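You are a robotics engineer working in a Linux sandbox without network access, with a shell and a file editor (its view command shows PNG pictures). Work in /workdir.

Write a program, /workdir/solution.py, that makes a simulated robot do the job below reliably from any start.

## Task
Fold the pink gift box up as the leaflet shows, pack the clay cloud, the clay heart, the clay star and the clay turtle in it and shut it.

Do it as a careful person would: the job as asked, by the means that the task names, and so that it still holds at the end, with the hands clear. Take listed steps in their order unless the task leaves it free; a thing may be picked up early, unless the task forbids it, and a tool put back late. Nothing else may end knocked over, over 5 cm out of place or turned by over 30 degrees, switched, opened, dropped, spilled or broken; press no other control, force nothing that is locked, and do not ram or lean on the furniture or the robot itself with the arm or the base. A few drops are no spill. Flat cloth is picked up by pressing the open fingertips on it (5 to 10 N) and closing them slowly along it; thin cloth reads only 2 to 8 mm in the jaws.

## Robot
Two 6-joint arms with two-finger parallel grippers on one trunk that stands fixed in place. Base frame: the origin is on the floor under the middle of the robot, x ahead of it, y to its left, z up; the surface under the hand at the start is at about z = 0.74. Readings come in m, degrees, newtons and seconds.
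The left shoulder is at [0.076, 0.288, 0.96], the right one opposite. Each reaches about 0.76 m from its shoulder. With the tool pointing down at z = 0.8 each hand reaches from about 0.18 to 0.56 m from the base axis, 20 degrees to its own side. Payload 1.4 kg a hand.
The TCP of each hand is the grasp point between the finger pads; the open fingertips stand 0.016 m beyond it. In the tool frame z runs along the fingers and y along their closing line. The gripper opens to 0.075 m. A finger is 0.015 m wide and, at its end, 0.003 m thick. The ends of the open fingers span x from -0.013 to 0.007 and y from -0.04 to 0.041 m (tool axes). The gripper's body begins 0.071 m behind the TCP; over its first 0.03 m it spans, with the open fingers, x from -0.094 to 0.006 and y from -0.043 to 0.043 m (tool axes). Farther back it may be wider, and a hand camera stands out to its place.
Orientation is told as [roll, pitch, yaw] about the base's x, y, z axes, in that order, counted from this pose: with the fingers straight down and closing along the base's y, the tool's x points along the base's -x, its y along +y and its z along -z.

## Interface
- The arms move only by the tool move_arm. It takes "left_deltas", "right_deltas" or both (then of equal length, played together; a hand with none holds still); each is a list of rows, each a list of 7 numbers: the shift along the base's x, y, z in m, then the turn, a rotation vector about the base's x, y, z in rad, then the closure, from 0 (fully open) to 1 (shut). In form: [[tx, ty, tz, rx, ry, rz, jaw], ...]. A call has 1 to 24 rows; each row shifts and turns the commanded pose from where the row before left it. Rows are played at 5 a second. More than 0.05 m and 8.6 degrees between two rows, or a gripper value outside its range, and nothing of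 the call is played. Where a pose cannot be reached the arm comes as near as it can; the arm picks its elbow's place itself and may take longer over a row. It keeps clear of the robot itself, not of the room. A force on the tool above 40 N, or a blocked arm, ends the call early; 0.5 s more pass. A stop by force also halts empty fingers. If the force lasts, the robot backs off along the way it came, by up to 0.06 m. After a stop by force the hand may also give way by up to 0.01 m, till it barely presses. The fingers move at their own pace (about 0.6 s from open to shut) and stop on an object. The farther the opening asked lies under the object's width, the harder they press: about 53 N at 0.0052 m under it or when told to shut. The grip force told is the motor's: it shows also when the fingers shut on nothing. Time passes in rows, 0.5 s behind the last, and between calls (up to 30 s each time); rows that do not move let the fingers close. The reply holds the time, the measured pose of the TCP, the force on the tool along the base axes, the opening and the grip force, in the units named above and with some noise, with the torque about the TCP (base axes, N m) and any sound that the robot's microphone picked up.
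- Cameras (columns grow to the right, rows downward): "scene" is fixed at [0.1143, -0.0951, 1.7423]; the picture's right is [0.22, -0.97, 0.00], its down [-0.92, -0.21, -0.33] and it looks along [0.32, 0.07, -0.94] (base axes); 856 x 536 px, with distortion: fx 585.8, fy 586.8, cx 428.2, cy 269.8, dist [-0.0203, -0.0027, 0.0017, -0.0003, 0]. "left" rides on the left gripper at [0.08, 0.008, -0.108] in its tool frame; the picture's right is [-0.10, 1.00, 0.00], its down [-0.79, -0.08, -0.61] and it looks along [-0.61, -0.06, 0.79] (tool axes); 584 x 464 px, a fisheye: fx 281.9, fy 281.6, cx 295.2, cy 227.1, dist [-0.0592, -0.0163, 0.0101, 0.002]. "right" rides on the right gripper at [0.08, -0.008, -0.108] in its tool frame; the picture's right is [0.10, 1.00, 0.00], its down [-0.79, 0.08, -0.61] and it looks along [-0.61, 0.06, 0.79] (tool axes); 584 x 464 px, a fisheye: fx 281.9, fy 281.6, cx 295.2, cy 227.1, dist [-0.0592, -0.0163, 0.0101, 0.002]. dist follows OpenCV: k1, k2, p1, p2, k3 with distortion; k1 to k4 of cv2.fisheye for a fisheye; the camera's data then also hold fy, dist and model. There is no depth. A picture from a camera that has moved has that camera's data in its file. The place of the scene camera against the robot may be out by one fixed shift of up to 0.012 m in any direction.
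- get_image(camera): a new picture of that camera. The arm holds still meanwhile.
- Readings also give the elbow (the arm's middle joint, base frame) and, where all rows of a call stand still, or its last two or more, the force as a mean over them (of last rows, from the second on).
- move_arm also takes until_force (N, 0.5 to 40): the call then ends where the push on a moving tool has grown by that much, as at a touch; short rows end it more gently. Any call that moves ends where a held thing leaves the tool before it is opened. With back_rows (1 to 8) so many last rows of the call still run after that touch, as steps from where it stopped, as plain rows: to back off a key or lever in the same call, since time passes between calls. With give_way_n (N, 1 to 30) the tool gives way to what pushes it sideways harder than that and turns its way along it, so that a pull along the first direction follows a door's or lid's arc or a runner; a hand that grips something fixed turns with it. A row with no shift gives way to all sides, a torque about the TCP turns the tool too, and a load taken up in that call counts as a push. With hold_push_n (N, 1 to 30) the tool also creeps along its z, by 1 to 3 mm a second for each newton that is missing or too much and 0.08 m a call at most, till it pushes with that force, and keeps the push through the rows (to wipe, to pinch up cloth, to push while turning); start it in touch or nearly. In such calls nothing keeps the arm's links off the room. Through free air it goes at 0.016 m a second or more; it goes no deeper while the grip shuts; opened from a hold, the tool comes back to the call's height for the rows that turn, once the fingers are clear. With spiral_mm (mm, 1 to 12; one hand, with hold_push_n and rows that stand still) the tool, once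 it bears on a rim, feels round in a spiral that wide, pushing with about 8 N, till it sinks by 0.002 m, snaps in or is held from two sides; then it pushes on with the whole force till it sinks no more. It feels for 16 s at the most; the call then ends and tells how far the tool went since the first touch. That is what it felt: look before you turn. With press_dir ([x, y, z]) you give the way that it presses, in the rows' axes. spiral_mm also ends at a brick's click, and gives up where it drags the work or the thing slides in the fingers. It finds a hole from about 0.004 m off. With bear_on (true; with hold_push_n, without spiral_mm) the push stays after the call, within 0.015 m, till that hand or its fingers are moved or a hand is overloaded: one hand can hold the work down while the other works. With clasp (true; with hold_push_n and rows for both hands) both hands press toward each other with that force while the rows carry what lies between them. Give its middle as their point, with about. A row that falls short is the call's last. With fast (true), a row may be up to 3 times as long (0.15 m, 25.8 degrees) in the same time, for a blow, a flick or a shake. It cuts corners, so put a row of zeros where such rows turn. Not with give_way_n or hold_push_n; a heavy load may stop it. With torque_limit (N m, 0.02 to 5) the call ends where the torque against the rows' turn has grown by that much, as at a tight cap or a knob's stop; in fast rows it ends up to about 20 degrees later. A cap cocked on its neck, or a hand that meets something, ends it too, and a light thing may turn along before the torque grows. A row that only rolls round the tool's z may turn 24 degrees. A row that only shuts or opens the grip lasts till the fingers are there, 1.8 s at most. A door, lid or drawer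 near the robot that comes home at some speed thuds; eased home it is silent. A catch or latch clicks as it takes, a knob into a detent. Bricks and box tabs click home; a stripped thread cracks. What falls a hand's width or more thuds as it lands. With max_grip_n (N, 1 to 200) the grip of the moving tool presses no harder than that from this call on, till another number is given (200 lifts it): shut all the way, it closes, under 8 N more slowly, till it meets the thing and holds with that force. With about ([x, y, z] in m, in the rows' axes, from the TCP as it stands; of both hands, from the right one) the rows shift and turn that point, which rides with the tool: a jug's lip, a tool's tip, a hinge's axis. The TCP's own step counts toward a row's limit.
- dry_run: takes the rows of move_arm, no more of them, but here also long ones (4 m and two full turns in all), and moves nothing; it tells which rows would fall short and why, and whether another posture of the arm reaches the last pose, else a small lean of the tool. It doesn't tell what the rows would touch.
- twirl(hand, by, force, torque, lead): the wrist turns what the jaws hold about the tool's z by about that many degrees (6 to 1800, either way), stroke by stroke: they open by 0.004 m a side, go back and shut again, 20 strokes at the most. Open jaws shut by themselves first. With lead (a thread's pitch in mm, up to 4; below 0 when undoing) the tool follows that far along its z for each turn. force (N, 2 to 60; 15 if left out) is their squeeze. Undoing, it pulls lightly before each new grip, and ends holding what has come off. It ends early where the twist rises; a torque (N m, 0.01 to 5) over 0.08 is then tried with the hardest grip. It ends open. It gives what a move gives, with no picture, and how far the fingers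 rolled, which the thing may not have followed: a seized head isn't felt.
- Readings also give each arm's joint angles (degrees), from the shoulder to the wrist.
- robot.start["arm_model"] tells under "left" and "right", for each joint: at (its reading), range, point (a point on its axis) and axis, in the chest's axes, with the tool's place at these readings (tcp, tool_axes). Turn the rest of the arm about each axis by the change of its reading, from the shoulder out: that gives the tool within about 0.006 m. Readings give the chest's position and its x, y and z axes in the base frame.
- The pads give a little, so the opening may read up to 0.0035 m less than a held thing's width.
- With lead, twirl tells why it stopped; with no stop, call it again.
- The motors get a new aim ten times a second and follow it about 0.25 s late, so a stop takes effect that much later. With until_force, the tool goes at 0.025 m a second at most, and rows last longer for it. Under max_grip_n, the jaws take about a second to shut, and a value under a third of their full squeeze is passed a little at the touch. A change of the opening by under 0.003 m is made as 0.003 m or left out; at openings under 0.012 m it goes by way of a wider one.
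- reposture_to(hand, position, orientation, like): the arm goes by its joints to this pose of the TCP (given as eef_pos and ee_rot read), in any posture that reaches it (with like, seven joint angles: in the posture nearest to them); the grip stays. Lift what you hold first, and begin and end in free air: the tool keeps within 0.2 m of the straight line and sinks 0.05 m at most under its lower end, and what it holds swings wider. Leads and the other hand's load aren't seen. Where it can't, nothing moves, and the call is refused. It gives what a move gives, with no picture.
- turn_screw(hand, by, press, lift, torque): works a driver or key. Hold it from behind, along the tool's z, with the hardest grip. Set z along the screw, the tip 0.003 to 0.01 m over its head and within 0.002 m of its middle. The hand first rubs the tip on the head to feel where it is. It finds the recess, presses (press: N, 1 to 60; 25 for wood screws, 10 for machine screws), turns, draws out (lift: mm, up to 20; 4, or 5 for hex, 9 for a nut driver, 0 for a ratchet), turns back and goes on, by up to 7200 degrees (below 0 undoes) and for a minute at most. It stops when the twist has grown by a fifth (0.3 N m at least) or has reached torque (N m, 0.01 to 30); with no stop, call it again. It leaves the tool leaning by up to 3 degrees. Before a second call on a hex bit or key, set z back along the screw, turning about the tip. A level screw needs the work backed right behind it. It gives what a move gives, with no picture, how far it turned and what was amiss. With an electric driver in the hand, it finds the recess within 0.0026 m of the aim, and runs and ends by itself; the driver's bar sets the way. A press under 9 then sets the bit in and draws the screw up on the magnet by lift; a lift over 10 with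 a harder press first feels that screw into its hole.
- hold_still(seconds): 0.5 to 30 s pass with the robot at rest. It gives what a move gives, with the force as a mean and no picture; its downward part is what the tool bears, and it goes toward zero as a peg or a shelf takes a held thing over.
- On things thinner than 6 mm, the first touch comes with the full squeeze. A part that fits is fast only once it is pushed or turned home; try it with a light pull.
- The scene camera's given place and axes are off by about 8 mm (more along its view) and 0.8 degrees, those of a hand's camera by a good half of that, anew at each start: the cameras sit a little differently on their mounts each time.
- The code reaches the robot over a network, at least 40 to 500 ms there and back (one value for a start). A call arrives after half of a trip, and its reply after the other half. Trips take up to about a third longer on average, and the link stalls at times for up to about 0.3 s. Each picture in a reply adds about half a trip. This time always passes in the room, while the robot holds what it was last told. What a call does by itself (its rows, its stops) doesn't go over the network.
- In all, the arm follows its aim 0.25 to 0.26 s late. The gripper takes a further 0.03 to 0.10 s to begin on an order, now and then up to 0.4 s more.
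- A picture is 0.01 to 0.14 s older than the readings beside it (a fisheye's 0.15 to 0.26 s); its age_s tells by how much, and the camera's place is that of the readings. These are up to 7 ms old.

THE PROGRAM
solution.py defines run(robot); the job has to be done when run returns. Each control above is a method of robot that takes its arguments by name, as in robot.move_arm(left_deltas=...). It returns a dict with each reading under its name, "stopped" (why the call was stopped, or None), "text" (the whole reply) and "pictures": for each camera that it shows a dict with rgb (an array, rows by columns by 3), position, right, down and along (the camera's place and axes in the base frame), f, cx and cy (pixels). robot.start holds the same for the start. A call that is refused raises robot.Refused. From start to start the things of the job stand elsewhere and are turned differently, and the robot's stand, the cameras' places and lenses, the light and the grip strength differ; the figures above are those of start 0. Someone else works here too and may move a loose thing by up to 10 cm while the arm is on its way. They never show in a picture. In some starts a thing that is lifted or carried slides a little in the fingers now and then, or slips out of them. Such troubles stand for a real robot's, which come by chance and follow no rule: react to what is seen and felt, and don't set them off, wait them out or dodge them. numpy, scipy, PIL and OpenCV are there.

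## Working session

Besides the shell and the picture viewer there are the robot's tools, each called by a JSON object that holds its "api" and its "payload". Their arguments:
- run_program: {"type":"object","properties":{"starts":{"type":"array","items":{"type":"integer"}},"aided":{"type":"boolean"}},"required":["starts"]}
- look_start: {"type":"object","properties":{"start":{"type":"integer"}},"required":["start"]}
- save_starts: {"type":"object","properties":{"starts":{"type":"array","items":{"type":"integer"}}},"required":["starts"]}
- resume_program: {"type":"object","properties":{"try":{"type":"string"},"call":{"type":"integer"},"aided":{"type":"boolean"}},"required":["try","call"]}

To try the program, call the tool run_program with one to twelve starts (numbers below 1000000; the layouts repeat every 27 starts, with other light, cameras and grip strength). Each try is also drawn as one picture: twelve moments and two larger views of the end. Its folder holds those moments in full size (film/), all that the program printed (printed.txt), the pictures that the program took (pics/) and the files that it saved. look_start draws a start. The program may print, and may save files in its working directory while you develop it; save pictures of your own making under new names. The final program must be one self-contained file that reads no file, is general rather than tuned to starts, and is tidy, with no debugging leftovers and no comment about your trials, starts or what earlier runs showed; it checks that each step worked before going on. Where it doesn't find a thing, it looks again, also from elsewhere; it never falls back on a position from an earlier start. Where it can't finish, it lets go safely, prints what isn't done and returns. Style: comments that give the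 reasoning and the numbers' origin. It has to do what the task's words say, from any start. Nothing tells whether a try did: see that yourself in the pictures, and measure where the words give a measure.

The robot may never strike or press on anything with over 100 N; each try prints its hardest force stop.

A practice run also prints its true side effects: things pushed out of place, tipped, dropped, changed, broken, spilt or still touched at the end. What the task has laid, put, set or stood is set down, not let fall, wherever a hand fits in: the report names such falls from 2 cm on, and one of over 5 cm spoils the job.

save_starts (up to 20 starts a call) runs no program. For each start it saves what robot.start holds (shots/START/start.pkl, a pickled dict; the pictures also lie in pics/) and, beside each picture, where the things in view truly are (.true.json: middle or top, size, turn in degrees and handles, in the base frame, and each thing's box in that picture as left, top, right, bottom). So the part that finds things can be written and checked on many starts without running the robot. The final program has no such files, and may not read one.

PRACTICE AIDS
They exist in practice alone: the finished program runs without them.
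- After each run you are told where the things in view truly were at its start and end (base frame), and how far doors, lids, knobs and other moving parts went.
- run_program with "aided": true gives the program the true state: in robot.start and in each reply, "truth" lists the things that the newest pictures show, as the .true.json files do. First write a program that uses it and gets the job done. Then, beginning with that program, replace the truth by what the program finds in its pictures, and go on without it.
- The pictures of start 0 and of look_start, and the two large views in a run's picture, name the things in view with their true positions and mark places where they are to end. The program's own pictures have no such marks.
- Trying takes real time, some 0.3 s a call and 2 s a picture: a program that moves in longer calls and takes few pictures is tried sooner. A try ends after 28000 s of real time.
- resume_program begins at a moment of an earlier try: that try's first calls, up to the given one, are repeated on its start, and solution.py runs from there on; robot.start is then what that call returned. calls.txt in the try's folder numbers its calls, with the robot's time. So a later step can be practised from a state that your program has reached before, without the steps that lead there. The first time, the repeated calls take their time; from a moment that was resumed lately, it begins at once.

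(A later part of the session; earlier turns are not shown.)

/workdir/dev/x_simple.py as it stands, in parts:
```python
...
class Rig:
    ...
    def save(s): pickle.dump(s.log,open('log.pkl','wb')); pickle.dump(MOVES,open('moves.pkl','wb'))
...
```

```bash
cd /workdir; cat src/e_work.py
```

```text
# ---------------------------------------------------------------------------
# Choosing how and where to do a piece of work, and bringing the card there
# ---------------------------------------------------------------------------
HOVER = 0.045  # a hand comes in from this far behind its grip
SIDES = ("left side", "right side")
WINGS = ("left wing", "right wing")
BACK_EARS = ("left back ear", "right back ear")
AROUND = 0.045  # opening of jaws that go round a panel
WALLS = np.array([0.07, 0.072])  # half the room inside the box
REGRIP = 100  # added to the steps of a slide that takes more than one grip


def places_around(frame):
    """A grid of places (x, y, heading) where both hands reach the box's floor, and the index of this frame in it."""
    axes = []
    for here, low, high in zip(frame[:2, 3], (0.29, -0.21), (0.55, 0.13)):
        axes.append(here + 0.02 * np.arange(min(0, np.ceil((low - here) / 0.02)), max(0, (high - here) // 0.02) + 1))
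    axes.append(flat_place(frame)[2] + np.arange(-150, 151, 10))
    index = tuple(np.abs(axis - here).argmin() for axis, here in zip(axes, flat_place(frame)))
    return np.stack(np.meshgrid(*axes, indexing="ij"), -1), index


def flood(free, start):
    """How many steps lead from the start to each free node of a grid."""
    steps = np.full(free.shape, np.inf)
    steps[start] = 0
    while True:
        farther = np.where(free, np.minimum(steps, ndimage.minimum_filter(steps, 3, mode="nearest") + 1), steps)
        if (farther == steps).all():
            return steps
        steps = farther


def flooded_path(steps, start, goal):
    """The nodes from start to goal: back through the flood, as near to the straight line as it allows."""
    path = [goal]
    while path[0] != start:
        count, node = steps[path[0]], np.array(path[0])
        line = start + (goal - np.array(start)) * (count - 1 - steps[start]) / (steps[goal] - steps[start])
        before = [other for other in np.argwhere(steps == count - 1) if np.abs(other - node).max() == 1]
        path.insert(0, tuple(min(before, key=lambda other: norm(other - line))))
    return path


def pinch(name, along, out, slant, flip):
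    """A grip on a panel, in the axes of the flat blank, so far along its crease and out from it.

    The hand comes from the panel's free end, slanted toward the crease's y; flip tells on which side its camera is.
    """
    sin, cos = sincos(slant)
    x, z = flip * np.array([-sin, cos, 0]), -np.array([cos, sin, 0])
    return PANELS[name].axes @ pose(np.column_stack([x, np.cross(z, x), z]), [out, along, 0]) @ shift(-TIP)


def upright(tip, yaw, lean=0.0, toward=None):
    """Fingers down at a point; they lean to the camera's side, or toward a given heading."""
    toward = yaw + 180 if toward is None else toward
    tilt = about(UP, toward) @ about(LEFT, lean) @ about(UP, yaw - toward)
    return pose(tilt @ TOOL_DOWN, tip) @ shift(-TIP)


def parking(arm):
    """Out of the card's and the other hand's way."""
    return upright([0.25, 0.32 * arm.side, 0.95], 10 * arm.side, 5)


class Way:
    """One way for one hand to take part in a piece of work: its poses, in the axes of the card's place."""

    def __init__(self, arm, tools, shapes, opening=0.003, touches=(), cost=0.0, **details):
        self.arm, self.shapes, self.touches, self.cost = arm, shapes, touches, cost
        self.tools = np.broadcast_to(tools, (len(shapes), 4, 4))
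        self.openings = np.broadcast_to(opening, len(shapes))
        self.wall = self.grip = None
        self.loads = []  # aims with the forces that the hand will use, where these are large
        self.give = 0.11  # an arm that yields much farther to a load counts as blocked
        self.__dict__.update(details)


Plan = collections.namedtuple("Plan", "score way helper frame node slides")


class Worker(Sight):
    """Margins are shares of what is ample: 1 is all that one could wish, 0 is touch or the end of reach."""

    def __init__(self, robot):
        super().__init__(robot)
        self.chance = np.random.default_rng(0)
        self.fickle = 0.0  # how much chance there is in a choice; more after a failure

    def in_box(self, place):
        return self.locked and (np.abs(apply(inverse(self.card.frame), place)[:2]) < WALLS).all()

    def packed(self):
        return [name for name, figure in self.figures.items() if self.in_box(figure.place)]

    def figure_balls(self, *but):
        return np.array([(*figure.place, figure.radius) for name, figure in self.figures.items()
                         if name not in but and name not in self.taken]).reshape(-1, 4)

    def margin(self, arm, tools):
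        """Of reach, and of room toward stand, leaflet, wall and table."""
        margin = np.atleast_1d(arm.spare(tools) / 15)
        good = margin > 0
        places, radii = apply(np.reshape(tools, margin.shape + (4, 4))[good], BULK[:, :3]), BULK[:, 3]
        margin[good] = np.min([margin[good], (from_stand(places) - radii).min(-1) / 0.025,
                               (self.from_room(places) - radii).min(-1) / 0.04,
                               (places[..., 2] - radii - TABLE)[:, :-1].min(-1) / 0.015], 0)
        return np.minimum(margin, 1)

    def card_margin(self, shapes, frames, berth=0.02):
        """How clear the card is, in these shapes and places, of leaflet, stand and figures (berth is ample there)."""
        rims = np.vstack([shape.rims() for shape in shapes])
        outline = rims[cv2.convexHull(rims[:, :2].astype("float32"), returnPoints=False)[:, 0]]
        outline = np.linspace(outline, np.roll(outline, 1, 0), 4, endpoint=False).reshape(-1, 3)
        points = apply(frames, outline)
        margin = np.minimum(self.from_room(points).min(-1), points[..., 0].min(-1) - 0.1) / 0.02
        if rims[:, 2].max() > 0.12:
            margin = np.minimum(margin, apply(frames, rims[rims[:, 2] > 0.12])[..., 0].min(-1) / 0.02 - STAND[0] / 0.02)
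        for *place, radius in self.figure_balls(*self.packed()):
            local = apply(inverse(frames), np.array(place))
            margin = np.minimum(margin, (cdist(local[:, :2], rims[:, :2]).min(1) - radius) / berth)
        return np.minimum(margin, 1)

    def own_margin(self, way):
        """Of the hand toward the card. Fingertips have to come near it, so they count as thinner."""
        margin = 1.0
        for tool, shape, opening in zip(way.tools, way.shapes, way.openings):
            hand = hand_balls(opening)
            hand[:, 3] -= np.interp(hand[:, 2], [-0.045, -0.015], [0, 0.009])
            margin = min(margin, shape.clearance(moved(hand, tool), way.touches) / 0.012)
        return margin

    def margins(self, way, frames):
        margin = np.full(len(frames), self.own_margin(way))
        for tool in np.unique(way.tools, axis=0):
            good = margin > 0
            if good.any():
                margin[good] = np.minimum(margin[good], self.margin(way.arm, frames[good] @ tool))
        for load in way.loads:
            good = margin > 0
            if good.any() and load.force.any():
                # Under a load the pose asked for lies beyond the true one, and the robot keeps that one off its stand.
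                aim = load.within(frames[good])
                asked = way.arm.chain.forward(way.arm.bearing(aim) + way.arm.offsets)[0]
                margin[good] = np.min([margin[good], (way.give - norm((asked - aim.tool)[:, :3, 3])) / 0.03,
                                       (from_stand(apply(asked, BULK[:, :3])) - BULK[:, 3]).min(-1) / 0.025], 0)
        return margin

    def joint_margin(self, ways, shapes, frame):
        """Of whole arms toward each other, the card and the figures."""
        margin, figures = 1, self.figure_balls(*self.packed())
        for way in ways:
            # In a wide turn the wrist may pass through poses that it cannot take.
            halves = [between(a, b, share) for a, b in zip(way.tools, way.tools[1:]) for share in (0.25, 0.5, 0.75)]
            margin = min(margin, (way.arm.spare(frame @ np.array(halves or way.tools)).min() + 1) / 8)
        for number, shape in enumerate(shapes):
            # A way with one pose keeps it; one with fewer poses than there are shapes has left by then.
            arms = [way.arm.balls(way.arm.solve(frame @ way.tools[number % len(way.tools)])[0],
                                  hand_balls(way.openings[number % len(way.tools)]))
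                    for way in ways if not 1 < len(way.tools) <= number]
            for balls in arms:
                # Fingers are meant to come near the card; their roots may lie against it.
                stout = moved(balls[balls[:, 3] > 0.0095], inverse(frame))
                stout[:, 3] -= 0.009 * (stout[:, 3] < 0.013)
                margin = min(margin, shape.clearance(stout) / 0.012, apart(balls, figures) / 0.01,
                             (self.from_room(balls[:, :3]) - balls[:, 3]).min() / 0.02)
            if len(arms) == 2:
                margin = min(margin, (apart(*arms) - 0.01) / 0.04)
        if len(ways) == 2 and margin > 0:
            # In a wide turn a hand may sweep through the other one, unless that has let go of its wall and is parked.
            for number in range(1, len(ways[1].tools if ways[1].wall and len(ways[1].tools) > 1 else shapes)):
                pairs = [way.tools[[min(n, len(way.tools) - 1) for n in (number - 1, number)]] for way in ways]
                count = 1 + int(np.degrees(norm(gap(*pairs[0])[3:])) / 22)
                for share in np.arange(1, count) / count:
                    arms = [way.arm.balls(way.arm.solve(frame @ between(*pair, share))[0], hand_balls(way.openings[-1]))
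                            for way, pair in zip(ways, pairs)]
                    margin = min(margin, (apart(*arms) - 0.01) / 0.04)
        if len(ways) == 2 and all(way.loads for way in ways) and margin > 0:
            # The robot keeps the poses that are asked for apart, and under a load these lie far beyond the true ones.
            for aims in itertools.product(ways[0].loads, ways[1].loads[:1]):
                arms = [way.arm.balls(way.arm.bearing(aim.within(frame)) + way.arm.offsets, hand_balls(way.openings[0]))
                        for way, aim in zip(ways, aims)]
                margin = min(margin, apart(*arms) / 0.08)
        return margin

    def robot_allows(self, ways, frame):
        """The robot keeps its arms farther apart than their shapes need, and goes by the poses asked for; ask it."""
        aims = [way.loads or [Aim(tool) for tool in way.tools] for way in ways]
        count = len(aims[0]) if ways[1].loads or len(aims[1]) == 1 else min(map(len, aims))
        rows = {}
        for way, some in zip(ways, aims):
            arm = way.arm
            path = [Aim(way.tools[0])] + (some[:count] if len(some) >= count else some[:1] * count)
            tools = [arm.command] + [arm.chain.forward(arm.bearing(aim.within(frame)))[0] for aim in path]
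            rows[arm.name + "_deltas"] = [[*map(float, gap(a, b)), 0.5] for a, b in zip(tools, tools[1:])]
        try:
            text = self.robot.dry_run(**rows)["text"]
        except self.robot.Refused:
            return True
        return "other arm" not in text or "(row 1:" in text

    def holds(self, way):
        return self.holder and self.holder.arm is way.arm and np.array_equal(self.holder.grip, way.grip)

    def taking_margin(self, way, frame):
        """Of a hand that comes to a new grip on a wall, while the other is parked."""
        if not way.wall or self.holds(way):
            return 1
        other, shapes = self.other(way.arm), way.shapes[:1] * 2
        taking = Way(way.arm, [way.tools[0], backed(way.tools[0], HOVER)], shapes, 0.036, way.touches)
        parked = Way(other, inverse(frame) @ parking(other), shapes, OPEN)
        return min(self.margins(taking, frame[None])[0], self.joint_margin([taking, parked], shapes, frame))

    def roomy_places(self):
        """The grid of places as frames, the card's node in it, and where the card has room."""
        places, here = places_around(self.card.frame)
        frames = place_at(*np.moveaxis(places, -1, 0))
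        room = self.card_margin([self.shape()], frames.reshape(-1, 4, 4)).reshape(places.shape[:3])
        return frames, here, room >= min(0.3, room[here] - 0.1)

    def slides(self, grips):
        """For each of these grips that can be had now: in how many steps it slides the card to each place."""
        frames, here, roomy = self.roomy_places()
        found = []
        for way in grips:
            if self.taking_margin(way, frames[here]) > 0.2:
                reach = np.full(roomy.shape, -np.inf)
                reach[roomy] = self.margin(way.arm, frames[roomy] @ way.tools[0])
                found.append((way, flood(reach >= min(0.3, reach[here] - 0.1), here), reach))
        return found

    def choose(self, ways, helps=(), slides=(), heading=np.inf, berth=0.02):
        """The best of these ways, the best help by the other hand, and the best place that the card can be slid to."""
        places, here = places_around(self.card.frame)
        steps = np.min([flood(np.zeros(places.shape[:3], bool), here)] + [slide[1] for slide in slides], 0)
        nodes = np.argwhere((steps < np.inf) & (np.abs(places[..., 2]) <= heading))
        if not len(nodes):
            raise Trouble("no room to turn the card")
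        frames = place_at(*places[tuple(nodes.T)].T)
        room = self.card_margin(ways[0].shapes + ways[-1].shapes, frames, berth) if slides else np.ones(1)
        nodes, frames, room = nodes[room > 0], frames[room > 0], room[room > 0]
        # Sliding the card far costs time and is a risk; so is a new grip.
        away = norm(nodes - here)
        toll = (0.018 * away + 0.04 * (away > 0) + 0.15 * (steps[tuple(nodes.T)] >= REGRIP)
                + self.fickle * self.chance.random(len(nodes)))

        def rated(candidates):
            found = [(way, np.minimum(room, self.margins(way, frames))) for way in candidates]
            return [(way, margin, way.cost + self.fickle * self.chance.random())
                    for way, margin in found if margin.max(initial=0) > 0]

        options = []
        helpers = rated(helps) if helps else [(None, room, 0)]
        for (way, first, cost), (helper, second, more) in itertools.product(rated(ways), helpers):
            if helper is None or helper.arm is not way.arm:
                margin = np.minimum(first, second)
                best = np.argmax(np.where(margin > 0, margin - toll, -9))
                if margin[best] > 0:
                    options.append((margin[best], toll[best] + cost + more, way, helper, best))
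        checked = []
        for margin, cost, way, helper, best in sorted(options, key=lambda option: option[1] - option[0])[:1200]:
            if sum(plan.score >= margin - cost for plan in checked) >= 12:
                break
            margin = min(margin, self.joint_margin([way, helper] if helper else [way], way.shapes, frames[best]))
            if margin > 0:
                margin = min(margin, 3 * self.taking_margin(helper or way, frames[best]))
            if margin > 0:
                checked.append(Plan(margin - cost, way, helper, frames[best], tuple(nodes[best]), slides))
        for plan in sorted(checked, key=lambda plan: -plan.score)[:40]:
            if plan.helper is None or self.robot_allows([plan.way, plan.helper], plan.frame):
                return plan
        raise Trouble("no way to reach it")

    @staticmethod
    def best_of(planner, choices):
        plans = []
        for choice in choices:
            with contextlib.suppress(Trouble):
                plans.append(planner(choice))
        if not plans:
            raise Trouble("no way to reach it")
        return max(plans, key=lambda plan: plan.score)

    def shape(self):
        """The card as it is, in the axes of its place."""
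        return Card(np.eye(4), self.card.angles)

    def wall_grips(self, walls, shapes=None):
        """Ways to hold the card by a standing wall; the present one is the cheapest."""
        shapes = shapes or [self.shape()]
        grips = []
        for arm, wall, along, slant, flip in itertools.product(
                self.arms, walls, (-0.025, 0.025), (-42, -28, -12, 12, 28, 42), (1, -1)):
            if flip * slant > -20:
                grips.append((arm, wall, pinch(wall, along, 0.026, slant, flip), 0.15))
        if self.holder and self.holder.wall in walls:
            grips.append((self.holder.arm, self.holder.wall, self.holder.grip, 0))
        return [Way(arm, [shape.frames[wall] @ grip for shape in shapes], shapes, 0.009 if wall == "front" else 0.003,
                    [wall] + ["rim", "inner", "left front ear", "right front ear"] * (wall == "front"),
                    cost, wall=wall, grip=grip) for arm, wall, grip, cost in grips]

    def any_slides(self):
        """For the flat blank and after a failure, a last entry without a grip adds places that take several slides."""
        grips = self.wall_grips(["front"] * self.locked + [name for name in SIDES if self.card.angles[name] > 45])
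        slides = self.slides(grips)
        if not grips or slides and self.fickle:
            _, here, roomy = self.roomy_places()
            slides.append((None, REGRIP + flood(roomy, here), roomy))
        return slides

    def travel(self, arm, tool, opening=None, load=(), card=None):
        """Through free air, by the joints, to a pose in the base frame; load is what the hand holds, as balls."""
        end, spare = arm.solve(tool)
        if spare < 0:
            raise Trouble(f"the {arm.name} hand cannot reach that far")
        opening = arm.wanted_opening if opening is None else opening
        hand = np.vstack([hand_balls(opening), *load])
        other, figures, card = self.other(arm).balls(), self.figure_balls(), card or self.card

        def clearance(joints):
            balls = arm.balls(joints, hand)
            places, radii = balls[:, :3], balls[:, 3]
            stand = np.where(places[:, 2] - radii < 1.0, from_stand(places), 1)  # the upper arm rises from it
            fixed = np.min([places[:, 2] - TABLE, stand, self.from_room(places) - 0.005], 0) - radii
            return min(fixed.min(), apart(balls, figures),
                       apart(balls, other) - 0.03, card.clearance(balls) if card else 1)

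        if clearance(end) < -0.025:
            raise Trouble(f"there is no room for the {arm.name} hand")
        path, arm.trim = [arm.goal + arm.offsets], np.zeros(6)
        for joints in route(arm, end, clearance)[1:]:
            count = 1 + int(np.abs((joints - path[-1]) / [0.08, 0.08, 0.09, 0.11, 0.11, 0.13]).max())
            path += list(np.linspace(path[-1], joints, count + 1)[1:])
        # Jaws that opened within the box would bend its ears out.
        free = next((n for n, joints in enumerate(path) if opening <= arm.wanted_opening or clearance(joints) > 0.012),
                    len(path) - 1)
        self.move({arm: [Aim(tool, opening=opening if n >= free else None)
                         for n, tool in enumerate(arm.chain.forward(np.array(path[1:] + path[-1:]))[0])]}, step=0.045)
        arm.rebase()

    def park(self, *arms):
        for arm in arms:
            if norm(gap(arm.aim.tool, parking(arm))[:3]) > 0.03:
                self.travel(arm, parking(arm))

    def look_round(self):
        """The card from the scene's camera and from both hands, and the figures anew."""
        self.park(*self.arms)
        for figure in self.figures.values():
            figure.spread = 0.05
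        # The scene's camera is too far off to tell creases, but it shows where the hands are to look.
        pictures, before = [self.picture(None)], (self.state.copy(), self.covariance.copy())
        self.study(pictures, 0.24, 177)
        for arm in self.arms:
            for lean, yaw in ((25, -45), (10, -20), (20, 0)):
                place = np.clip(self.card.frame[:3, 3] + [-0.03, 0.09 * arm.side, 0.2], [0.3, -0.25, 0], [0.46, 0.2, 1])
                with contextlib.suppress(Trouble):
                    self.travel(arm, upright(place, yaw * arm.side, lean), OPEN)
                    pictures.insert(0, self.picture(arm))
                    break
            self.park(arm)
        self.state, self.covariance = self.reset(PLACE, self.state[PLACE], [0.015, 0.015, 0.07], *before)
        found = self.study(pictures, 0.24, 177)
        for picture in pictures:
            self.spot_figures(picture)
        if not found:
            raise Trouble("the card is not to be made out")

    def on_card(self, aim):
        return (aim if isinstance(aim, Aim) else Aim(aim)).within(self.card.frame)

    def hover(self, arm, tool, opening):
        """Goes to a pose in the card's axes and looks; follows the card if it proves to be elsewhere."""
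        for _ in range(3):
            self.travel(arm, self.card.frame @ tool, opening)
            self.look(arm)
            if norm(gap(arm.tool, self.card.frame @ tool)[:3]) < 0.02:
                return
        raise Trouble("the card is not where it was seen")

    def clamp(self, arm, aim=None):
        """Shuts the jaws on card. Empty they read 0, on one ply 2.3 mm."""
        arm.wanted_opening = 0
        self.move({arm: aim or arm.aim}, step=0.004, rest=4, max_grip_n=50)
        self.check_grip(arm)

    @staticmethod
    def check_grip(arm):
        if not 0.001 < arm.opening < 0.013:
            raise Trouble(f"the {arm.name} hand has no hold of the card")

    def open_and_leave(self, arm):
        self.move({arm: Aim(arm.aim.tool, opening=arm.wanted_opening)})
        self.jaws(arm, np.clip(arm.opening + 0.014, 0.03, OPEN))
        tools = [backed(arm.aim.tool, distance) for distance in (0.015, 0.03, HOVER)]
        self.move({arm: [Aim(tool) for tool in tools if arm.spare(tool) > 0] or arm.aim}, step=0.015)

    def let_go(self):
        if self.holder:
            arm, self.holder = self.holder.arm, None
            self.open_and_leave(arm)
            self.believe(self.card)

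    def take(self, way):
        if not self.holds(way):
            self.let_go()
            self.park(self.other(way.arm))
            self.hover(way.arm, backed(self.shape().frames[way.wall] @ way.grip, HOVER), 0.036)
            self.move({way.arm: Aim(self.card.frames[way.wall] @ way.grip)})
            self.settle(way.arm, 0.003)
            self.clamp(way.arm)
            self.holder = way

    def bring(self, plan):
        """Slides the card to the plan's place, if it is not there; then the helper takes its wall."""
        places, here = places_around(self.card.frame)
        if plan.node != here:
            goal, slides = plan.node, [slide for slide in plan.slides if slide[0]]
            if not slides:
                self.shove([place_at(*places[node]) for node in flooded_path(plan.slides[0][1], here, goal)])
                raise Again
            if all(steps[goal] == np.inf for _, steps, _ in slides):
                # No one grip takes the card all the way, so it goes as far as one does.
                onward = flood(plan.slides[-1][2], goal)
                left = np.min([np.where(steps < np.inf, onward - 3 * reach, np.inf) for _, steps, reach in slides], 0)
                goal = np.unravel_index(left.argmin(), left.shape)

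            def toll(slide):
                way, steps, reach = slide
                keeps = plan.helper and plan.helper.wall == way.wall and plan.helper.arm is way.arm \
                    and np.array_equal(plan.helper.grip, way.grip)
                return 0.02 * steps[goal] + way.cost - 0.15 * bool(keeps) - 0.5 * min(reach[here], reach[goal])

            way, steps, _ = min((slide for slide in slides if slide[1][goal] < np.inf), key=toll)
            self.slide(way, [place_at(*places[node]) for node in flooded_path(steps, here, goal)])
            if goal != plan.node:
                raise Again
        if plan.helper and plan.helper.wall:
            self.take(plan.helper)

    def slide(self, way, frames):
        arm = way.arm
        self.take(way)
        self.park(self.other(arm))
        held = inverse(self.card.frame) @ arm.aim.tool
        self.move({arm: [Aim(frame @ held) for frame in frames]}, step=0.02, rest=1)
        for name in self.packed():
            self.figures[name].place = apply(frames[-1] @ inverse(self.card.frame), self.figures[name].place)
        self.believe(self.card.at(frames[-1]), 0.008)
        self.check_grip(arm)

    def plan_shove(self, frames):
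        """A spot of the flat blank for each hand; small panels turn most easily under a finger."""
        shapes = [self.shape().at(inverse(self.card.frame) @ frame) for frame in frames]
        spots = [(-0.165, 0.045), (0, 0.05), (0.18, 0.04), (0.21, 0.092)]
        if max(self.card.angles[name] for name in SIDES) < 8:
            spots += [(-0.108, 0.1), (0, 0.105), (0.108, 0.1)]
        ways = {arm: [] for arm in self.arms}
        for arm, (x, y), s, yaw, lean in itertools.product(self.arms, spots, (1, -1), range(0, 360, 60), (0, 15, 30)):
            tips = apply(np.array(frames), np.array([x, s * y, 0.004]))
            toward = np.degrees(np.arctan2(*(arm.chain.foot - tips).T[1::-1]))
            tools = inverse(self.card.frame) @ upright(tips, toward + yaw, lean, toward)
            cost = lean / 200 + 0.3 * (y < 0.06) - 3 * arm.side * tips[:, 1].mean()
            ways[arm].append(Way(arm, tools, shapes, 0, NAMES, cost))
        return self.choose(ways[self.left], ways[self.right])

    def shove(self, frames):
        """Card clings to fingertips more than to the table. Both hands press on the blank, as one could not turn it."""
        for count in sorted({len(frames), *np.linspace(2, len(frames), 4).astype(int)}, reverse=True):
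            with contextlib.suppress(Trouble):
                frames = frames[:count]
                _, *ways, _, _, _ = self.plan_shove(frames)
                break
        else:
            raise Trouble("no way to slide the blank")
        self.park(*self.arms)
        for way in ways:
            self.hover(way.arm, backed(way.tools[0], 0.025), 0)
        paths = {}
        for way in ways:
            # The table's friction is half of what presses the card on it.
            pulls = 0.5 * unit(np.diff(way.tools[:, :3, 3], axis=0) + 1e-9)
            paths[way.arm] = [self.on_card(Aim(tool, 8 * (pull - UP))) for tool, pull in zip(way.tools, [0, *pulls])]
        self.move({way.arm: [self.on_card(way.tools[0]), paths[way.arm][0]] for way in ways}, step=0.007)
        self.move(paths, step=0.008, rest=1)
        self.lift_off(*self.arms)
        self.believe(self.card.at(frames[-1]), 0.02)
        self.look_round()

    def presses(self, spots, shapes, newtons, height=0.005):
        """Ways to hold the card down with shut fingertips."""
        flat = [name for name in NAMES if all(abs(shape.frames[name][2, 2]) > 0.99 for shape in shapes)]
        leans = [(0, 0)] + list(itertools.product((12, 24), range(0, 360, 45)))
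        tools = [(upright([*spot, height], yaw, lean, toward), lean)
                 for spot, yaw, (lean, toward) in itertools.product(spots, range(0, 360, 45), leans)]
        return [Way(arm, tool, shapes, 0, flat, lean / 300, loads=[Aim(tool, -newtons * UP)])
                for arm in self.arms for tool, lean in tools]

    def press(self, way):
        self.hover(way.arm, backed(way.tools[0], 0.025), way.openings[0])
        self.move({way.arm: [self.on_card(way.tools[0]), self.on_card(way.loads[-1])]}, step=0.007)

    def lift_off(self, *arms):
        self.move({arm: [Aim(arm.aim.tool), Aim(backed(arm.aim.tool, 0.025))] for arm in arms})
```

```bash
cd /workdir; sed -n 340,480p src/f_steps.py; ls runs/072_start108/pics | grep png | tr '\n' ' '
```

```text
    def side(self, name):
        """Step 2. A side that already stands part way up is pinched like a wall."""
        shape = self.shape()
        if shape.angles[name] <= 35:
            return self.scoop(name)
        plan = self.choose(self.wall_grips([name], [shape, shape.bent({name: 135})]), slides=self.any_slides())
        self.bring(plan)
        self.take(plan.way)
        self.fold_side(plan.way.arm, name, shape.angles[name])

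    def ears(self, names):
        """Step 3: folds whichever of these ears is the easiest to get at."""
        shape, slides = self.shape(), self.any_slides()

        def plan(name):
            # The back wall jams on ears that stand out; the front is rolled over them with more force.
            now, top = shape.angles[name], 152 if "back" in name else 142
            outer = np.sign(PANELS[name].axis[1] * -PANELS[name].crease[1])  # which way the ear's top edge lies
            grips = [pinch(name, 0, 0.04, outer * slant, outer * flip)
                     for slant, flip in ((90, 1), (102, 1), (114, 1), (78, 1), (66, 1), (62, -1), (50, -1))]
            side, ushered = PANELS[name].parent, name in BACK_EARS and now < 12
            # The hand may come turned, which spares its wrist; to tread on the back it leans inward as well.
            starts = itertools.product((22, 34), (10, 5)) if ushered else [(now + twist, 0) for twist in (0, 15, 28)]
            paths, costs = [], []
            for first, lean in starts:
                paths.append([shape, shape.bent({name: first, side: 90 + lean} if lean else {name: first}),
                              *(shape.bent({name: angle}) for angle in (max(first, 60), 105, top, kept(top)))])
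                costs.append((first - 22) / 200 + (10 - lean) / 30 if ushered else (first - now) / 200)
            ways = self.pinch_ways(name, grips, paths, costs, twisted=True)
            for way in ways if ushered else ():
                entry = treading(way, WIDE).tool
                way.tools, way.ushered = np.array([backed(entry, 0.075), entry, *way.tools[2:]]), True
                way.openings, way.touches = [WIDE, WIDE, *way.openings[2:]], [name, "back", "lid", "floor"]
            return self.plan_crease(ways, [wall for wall in SIDES if wall != side], slides)

        self.crease(self.best_of(plan, names))

    def raise_front(self):
        """Step 4. The hand on a side lifts the blank's front end, so that the other can pinch the front by a corner."""
        shape = self.shape()
        shapes = [shape.bent({"front": angle}).at(hinge(np.array([0.33, 0, 0]), LEFT, pitch))
                  for angle, pitch in ((shape.angles["front"], 9), (30, 5), (55, 0), (78, 0), (kept(72), 0))]
        grips = [pinch("front", 0.054 * s, 0.032, slant * s, flip)
                 for s in (1, -1) for slant in (30, 38, 46, 54) for flip in (1, -1)]
        ways = self.pinch_ways("front", grips, [shapes])
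        for way in ways:
            # The held side and the arm yield, so that the corner hangs some 0.035 m low; that takes 5 degrees more.
            way.touches, way.lifted = ["front", "rim", "inner"], shape.at(hinge(np.array([0.33, 0, 0]), LEFT, 9 + 5))
        self.crease(self.plan_crease(ways, SIDES))

    def front(self):
        """Step 5: rim and inner wall roll over the ears, and the tabs click."""
        shape, ways = self.shape(), []
        up = shape.bent({"front": 85})
        over = shape.bent({"front": 88, "rim": 90, "inner": 90})
        turned = shape.angles["rim"] + shape.angles["inner"]
        steps = curl_steps(shape.angles["front"], turned)
        for arm, facing, lean, along in itertools.product(self.arms, (1, -1), (0, 14, 26), (-0.02, 0, 0.02)):
            stance = Stance("front", facing, lean, along)
            aims = [curl(stance, *steps[0]).within(shift(-0.04 * AHEAD if turned < 60 else 0.04 * UP)),
                    *(curl(stance, *CURL[n]) for n in (4, 8, -1)),
                    stance.aim(0.004 * UP, 90, opening=0.009)]
            ways.append(Way(arm, [aim.tool for aim in aims], [shape, up, up, over, over],
                            [aim.opening for aim in aims], NAMES, abs(along) + lean / 400, stance=stance))
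        spots = list(itertools.product((0.02, 0.04), (-0.025, 0.025)))
        plan = self.choose(ways, self.presses(spots, [shape], 20), self.any_slides())
        way, helper, arm, stance = plan.way, plan.helper, plan.way.arm, plan.way.stance
        self.bring(plan)
        self.let_go()
        self.park(arm)
        self.press(helper)
        self.hover(arm, way.tools[0], way.openings[0])
        force = np.zeros(3)
        self.believe(self.card.bent({"front": kept(85)}))
        for step in steps:
            force = self.steer(arm, self.on_card(curl(stance, *step)), force)
        self.lock(arm, stance)

    def lock(self, arm, stance):
        """Squeezes the rolled wall together and presses its tabs into their slots."""
        def wall(inward, height, down=0, opening=0):
            return self.on_card(stance.aim(np.array([-inward, 0, height]), 90, 0, -down * UP, opening))

        # The tabs have to ride over the floor, and friction locks them unless the finger is at the inner wall's foot.
        self.loosely(arm, [self.on_card(stance.aim(np.array([-0.026, 0, 0.005]), 90, 1, -down * UP, 0.029))
                           for down in (9, 0)], step=0.005)
        arm.wanted_opening = 0
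        self.loosely(arm, arm.aim, rest=5, max_grip_n=40)
        self.loosely(arm, wall(0.0035, 0.005), step=0.005, rest=2)
        # Front, ear and inner wall read 8.5 mm together.
        if not 0.007 < arm.opening < 0.012 or apply(arm.tool, TIP)[2] > TABLE + 0.02:
            raise Trouble("the inner wall is not down")
        # The soft arm has gone to where the wall really is.
        felt = (arm.tool - arm.aim.tool)[:3, 3] @ self.card.frame[:3, 0]
        self.believe(self.card.at(self.card.frame @ shift(felt * AHEAD)))
        # Sliding down with a light grip, the pads draw the tabs into the slots; without that the wall springs back.
        loose = arm.opening + 0.003
        for _ in range(3):
            self.loosely(arm, wall(0.0035, 0.005, 0, loose), rest=2)
            self.loosely(arm, wall(0.0035, 0.017, 0, loose), rest=1)
            self.loosely(arm, wall(0.0035, 0.017), rest=6, max_grip_n=13)
            self.loosely(arm, [wall(0.0035, 0.003, down) for down in (24, 24, 5)], step=0.005)
            if self.locked:
                break
        self.loosely(arm, wall(0.0035, 0.004, 0, 0.02), rest=3)
        self.believe(self.card.bent(dict.fromkeys(TRAY, 90)), doubt=4)
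        # The rim still slopes up to its inner crease; that ridge is pressed level.
        for inward in (0.0055, 0.008, 0.003):
            self.move({arm: wall(inward, 0.068, opening=arm.wanted_opening)})
            self.jaws(arm, 0)
            self.settle(arm)
            self.move({arm: [wall(inward, 0.052, down) for down in (0, 8, 15, 22)]}, step=0.005, rest=2)
            self.lift_off(arm)
            if self.locked:
                break
        else:
            raise Trouble("the tabs have not clicked")
        # The hand on the floor is close to the back ears, and the next step depends on these.
        helper = self.other(arm)
        self.lift_off(helper)
        self.believe(self.card.bent(dict.fromkeys(BACK_EARS, 86)), 0.003, BACK_EARS, 10)
        self.park(arm)
        self.travel(helper, backed(helper.aim.tool, 0.06), OPEN)
        self.look(helper)

    def back(self):
        """Step 6. The hand on the front wall tilts the tray, so that the other can pinch the lid's far end."""
        shape = self.shape()
        flat = shape.angles["back"] + shape.angles["lid"] < 15
        start = shape.at(hinge(np.array([-0.083, 0, 0]), -LEFT, 15)) if flat else shape
        shapes = [start] + [shape.bent({"back": angle}) for angle in (26, 60, 90, BACK)]
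        grips = [pinch("flap", along, 0.012, slant, flip) for along in (-0.03, 0.03)
                 for slant in (-75, -55, -35, -15, 15, 35, 55, 75) for flip in (1, -1)]
        ways = self.pinch_ways("flap", grips, [shapes])
        for way in ways:
            way.touches, way.lifted = ["flap", "lid"], start if flat else None
        self.crease(self.plan_crease(ways, ["front"]))

    def wing(self, name):
        """Step 7. A wing that rests short of square lands on a side's top edge, so it is folded far over."""
000_left.png 000_right.png 000_scene.png 004_scene.png 007_left.png 011_left.png 015_left.png 019_left.png 022_left.png 027_left.png 032_right.png 036_right.png 040_right.png 044_right.png 047_right.png 052_right.png 057_left.png 072_left.png 077_left.png 095_left.png 100_right.png 110_right.png 114_right.png 127_right.png 132_left.png 145_left.png 150_right.png 162_right.png 167_left.png 182_left.png 190_left.png 194_right.png 200_scene.png 203_left.png 207_right.png 215_left.png 218_right.png 225_scene.png 228_left.png 232_right.png 239_right.png 242_left.png 277_left.png 304_left.png 310_right.png 324_right.png 335_left.png 347_right.png 353_left.png 365_left.png 376_left.png 383_right.png 395_right.png 404_left.png 414_right.png 421_left.png 434_left.png 443_left.png 450_right.png 461_right.png 472_right.png 479_left.png 490_left.png 502_left.png 507_right.png 561_left.png 570_scene.png 573_left.png 577_right.png 582_right.png 589_scene.png 592_left.png 596_right.png 602_right.png 609_scene.png 612_left.png 616_right.png 621_right.png 629_scene.png 632_left.png 636_right.png 641_right.png 649_scene.png 652_left.png 656_right.png 661_right.png 669_scene.png 672_left.png 676_right.png 681_right.png 689_scene.png 692_left.png 696_right.png 701_right.png 705_scene.png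 708_left.png 712_right.png 
```

```bash
cd /workdir; python3 - <<'E'
from PIL import Image
fs=['479_left','490_left','502_left','507_right','561_left','570_scene']
ims=[Image.open(f'runs/072_start108/pics/{f}.png').convert('RGB').resize((584,464)) for f in fs]
W=Image.new('RGB',(584*3,464*2))
for i,m in enumerate(ims): W.paste(m,(584*(i%3),464*(i//3)))
W.save('pics/a.jpg',quality=88)
E
```

```text
(no output)
```

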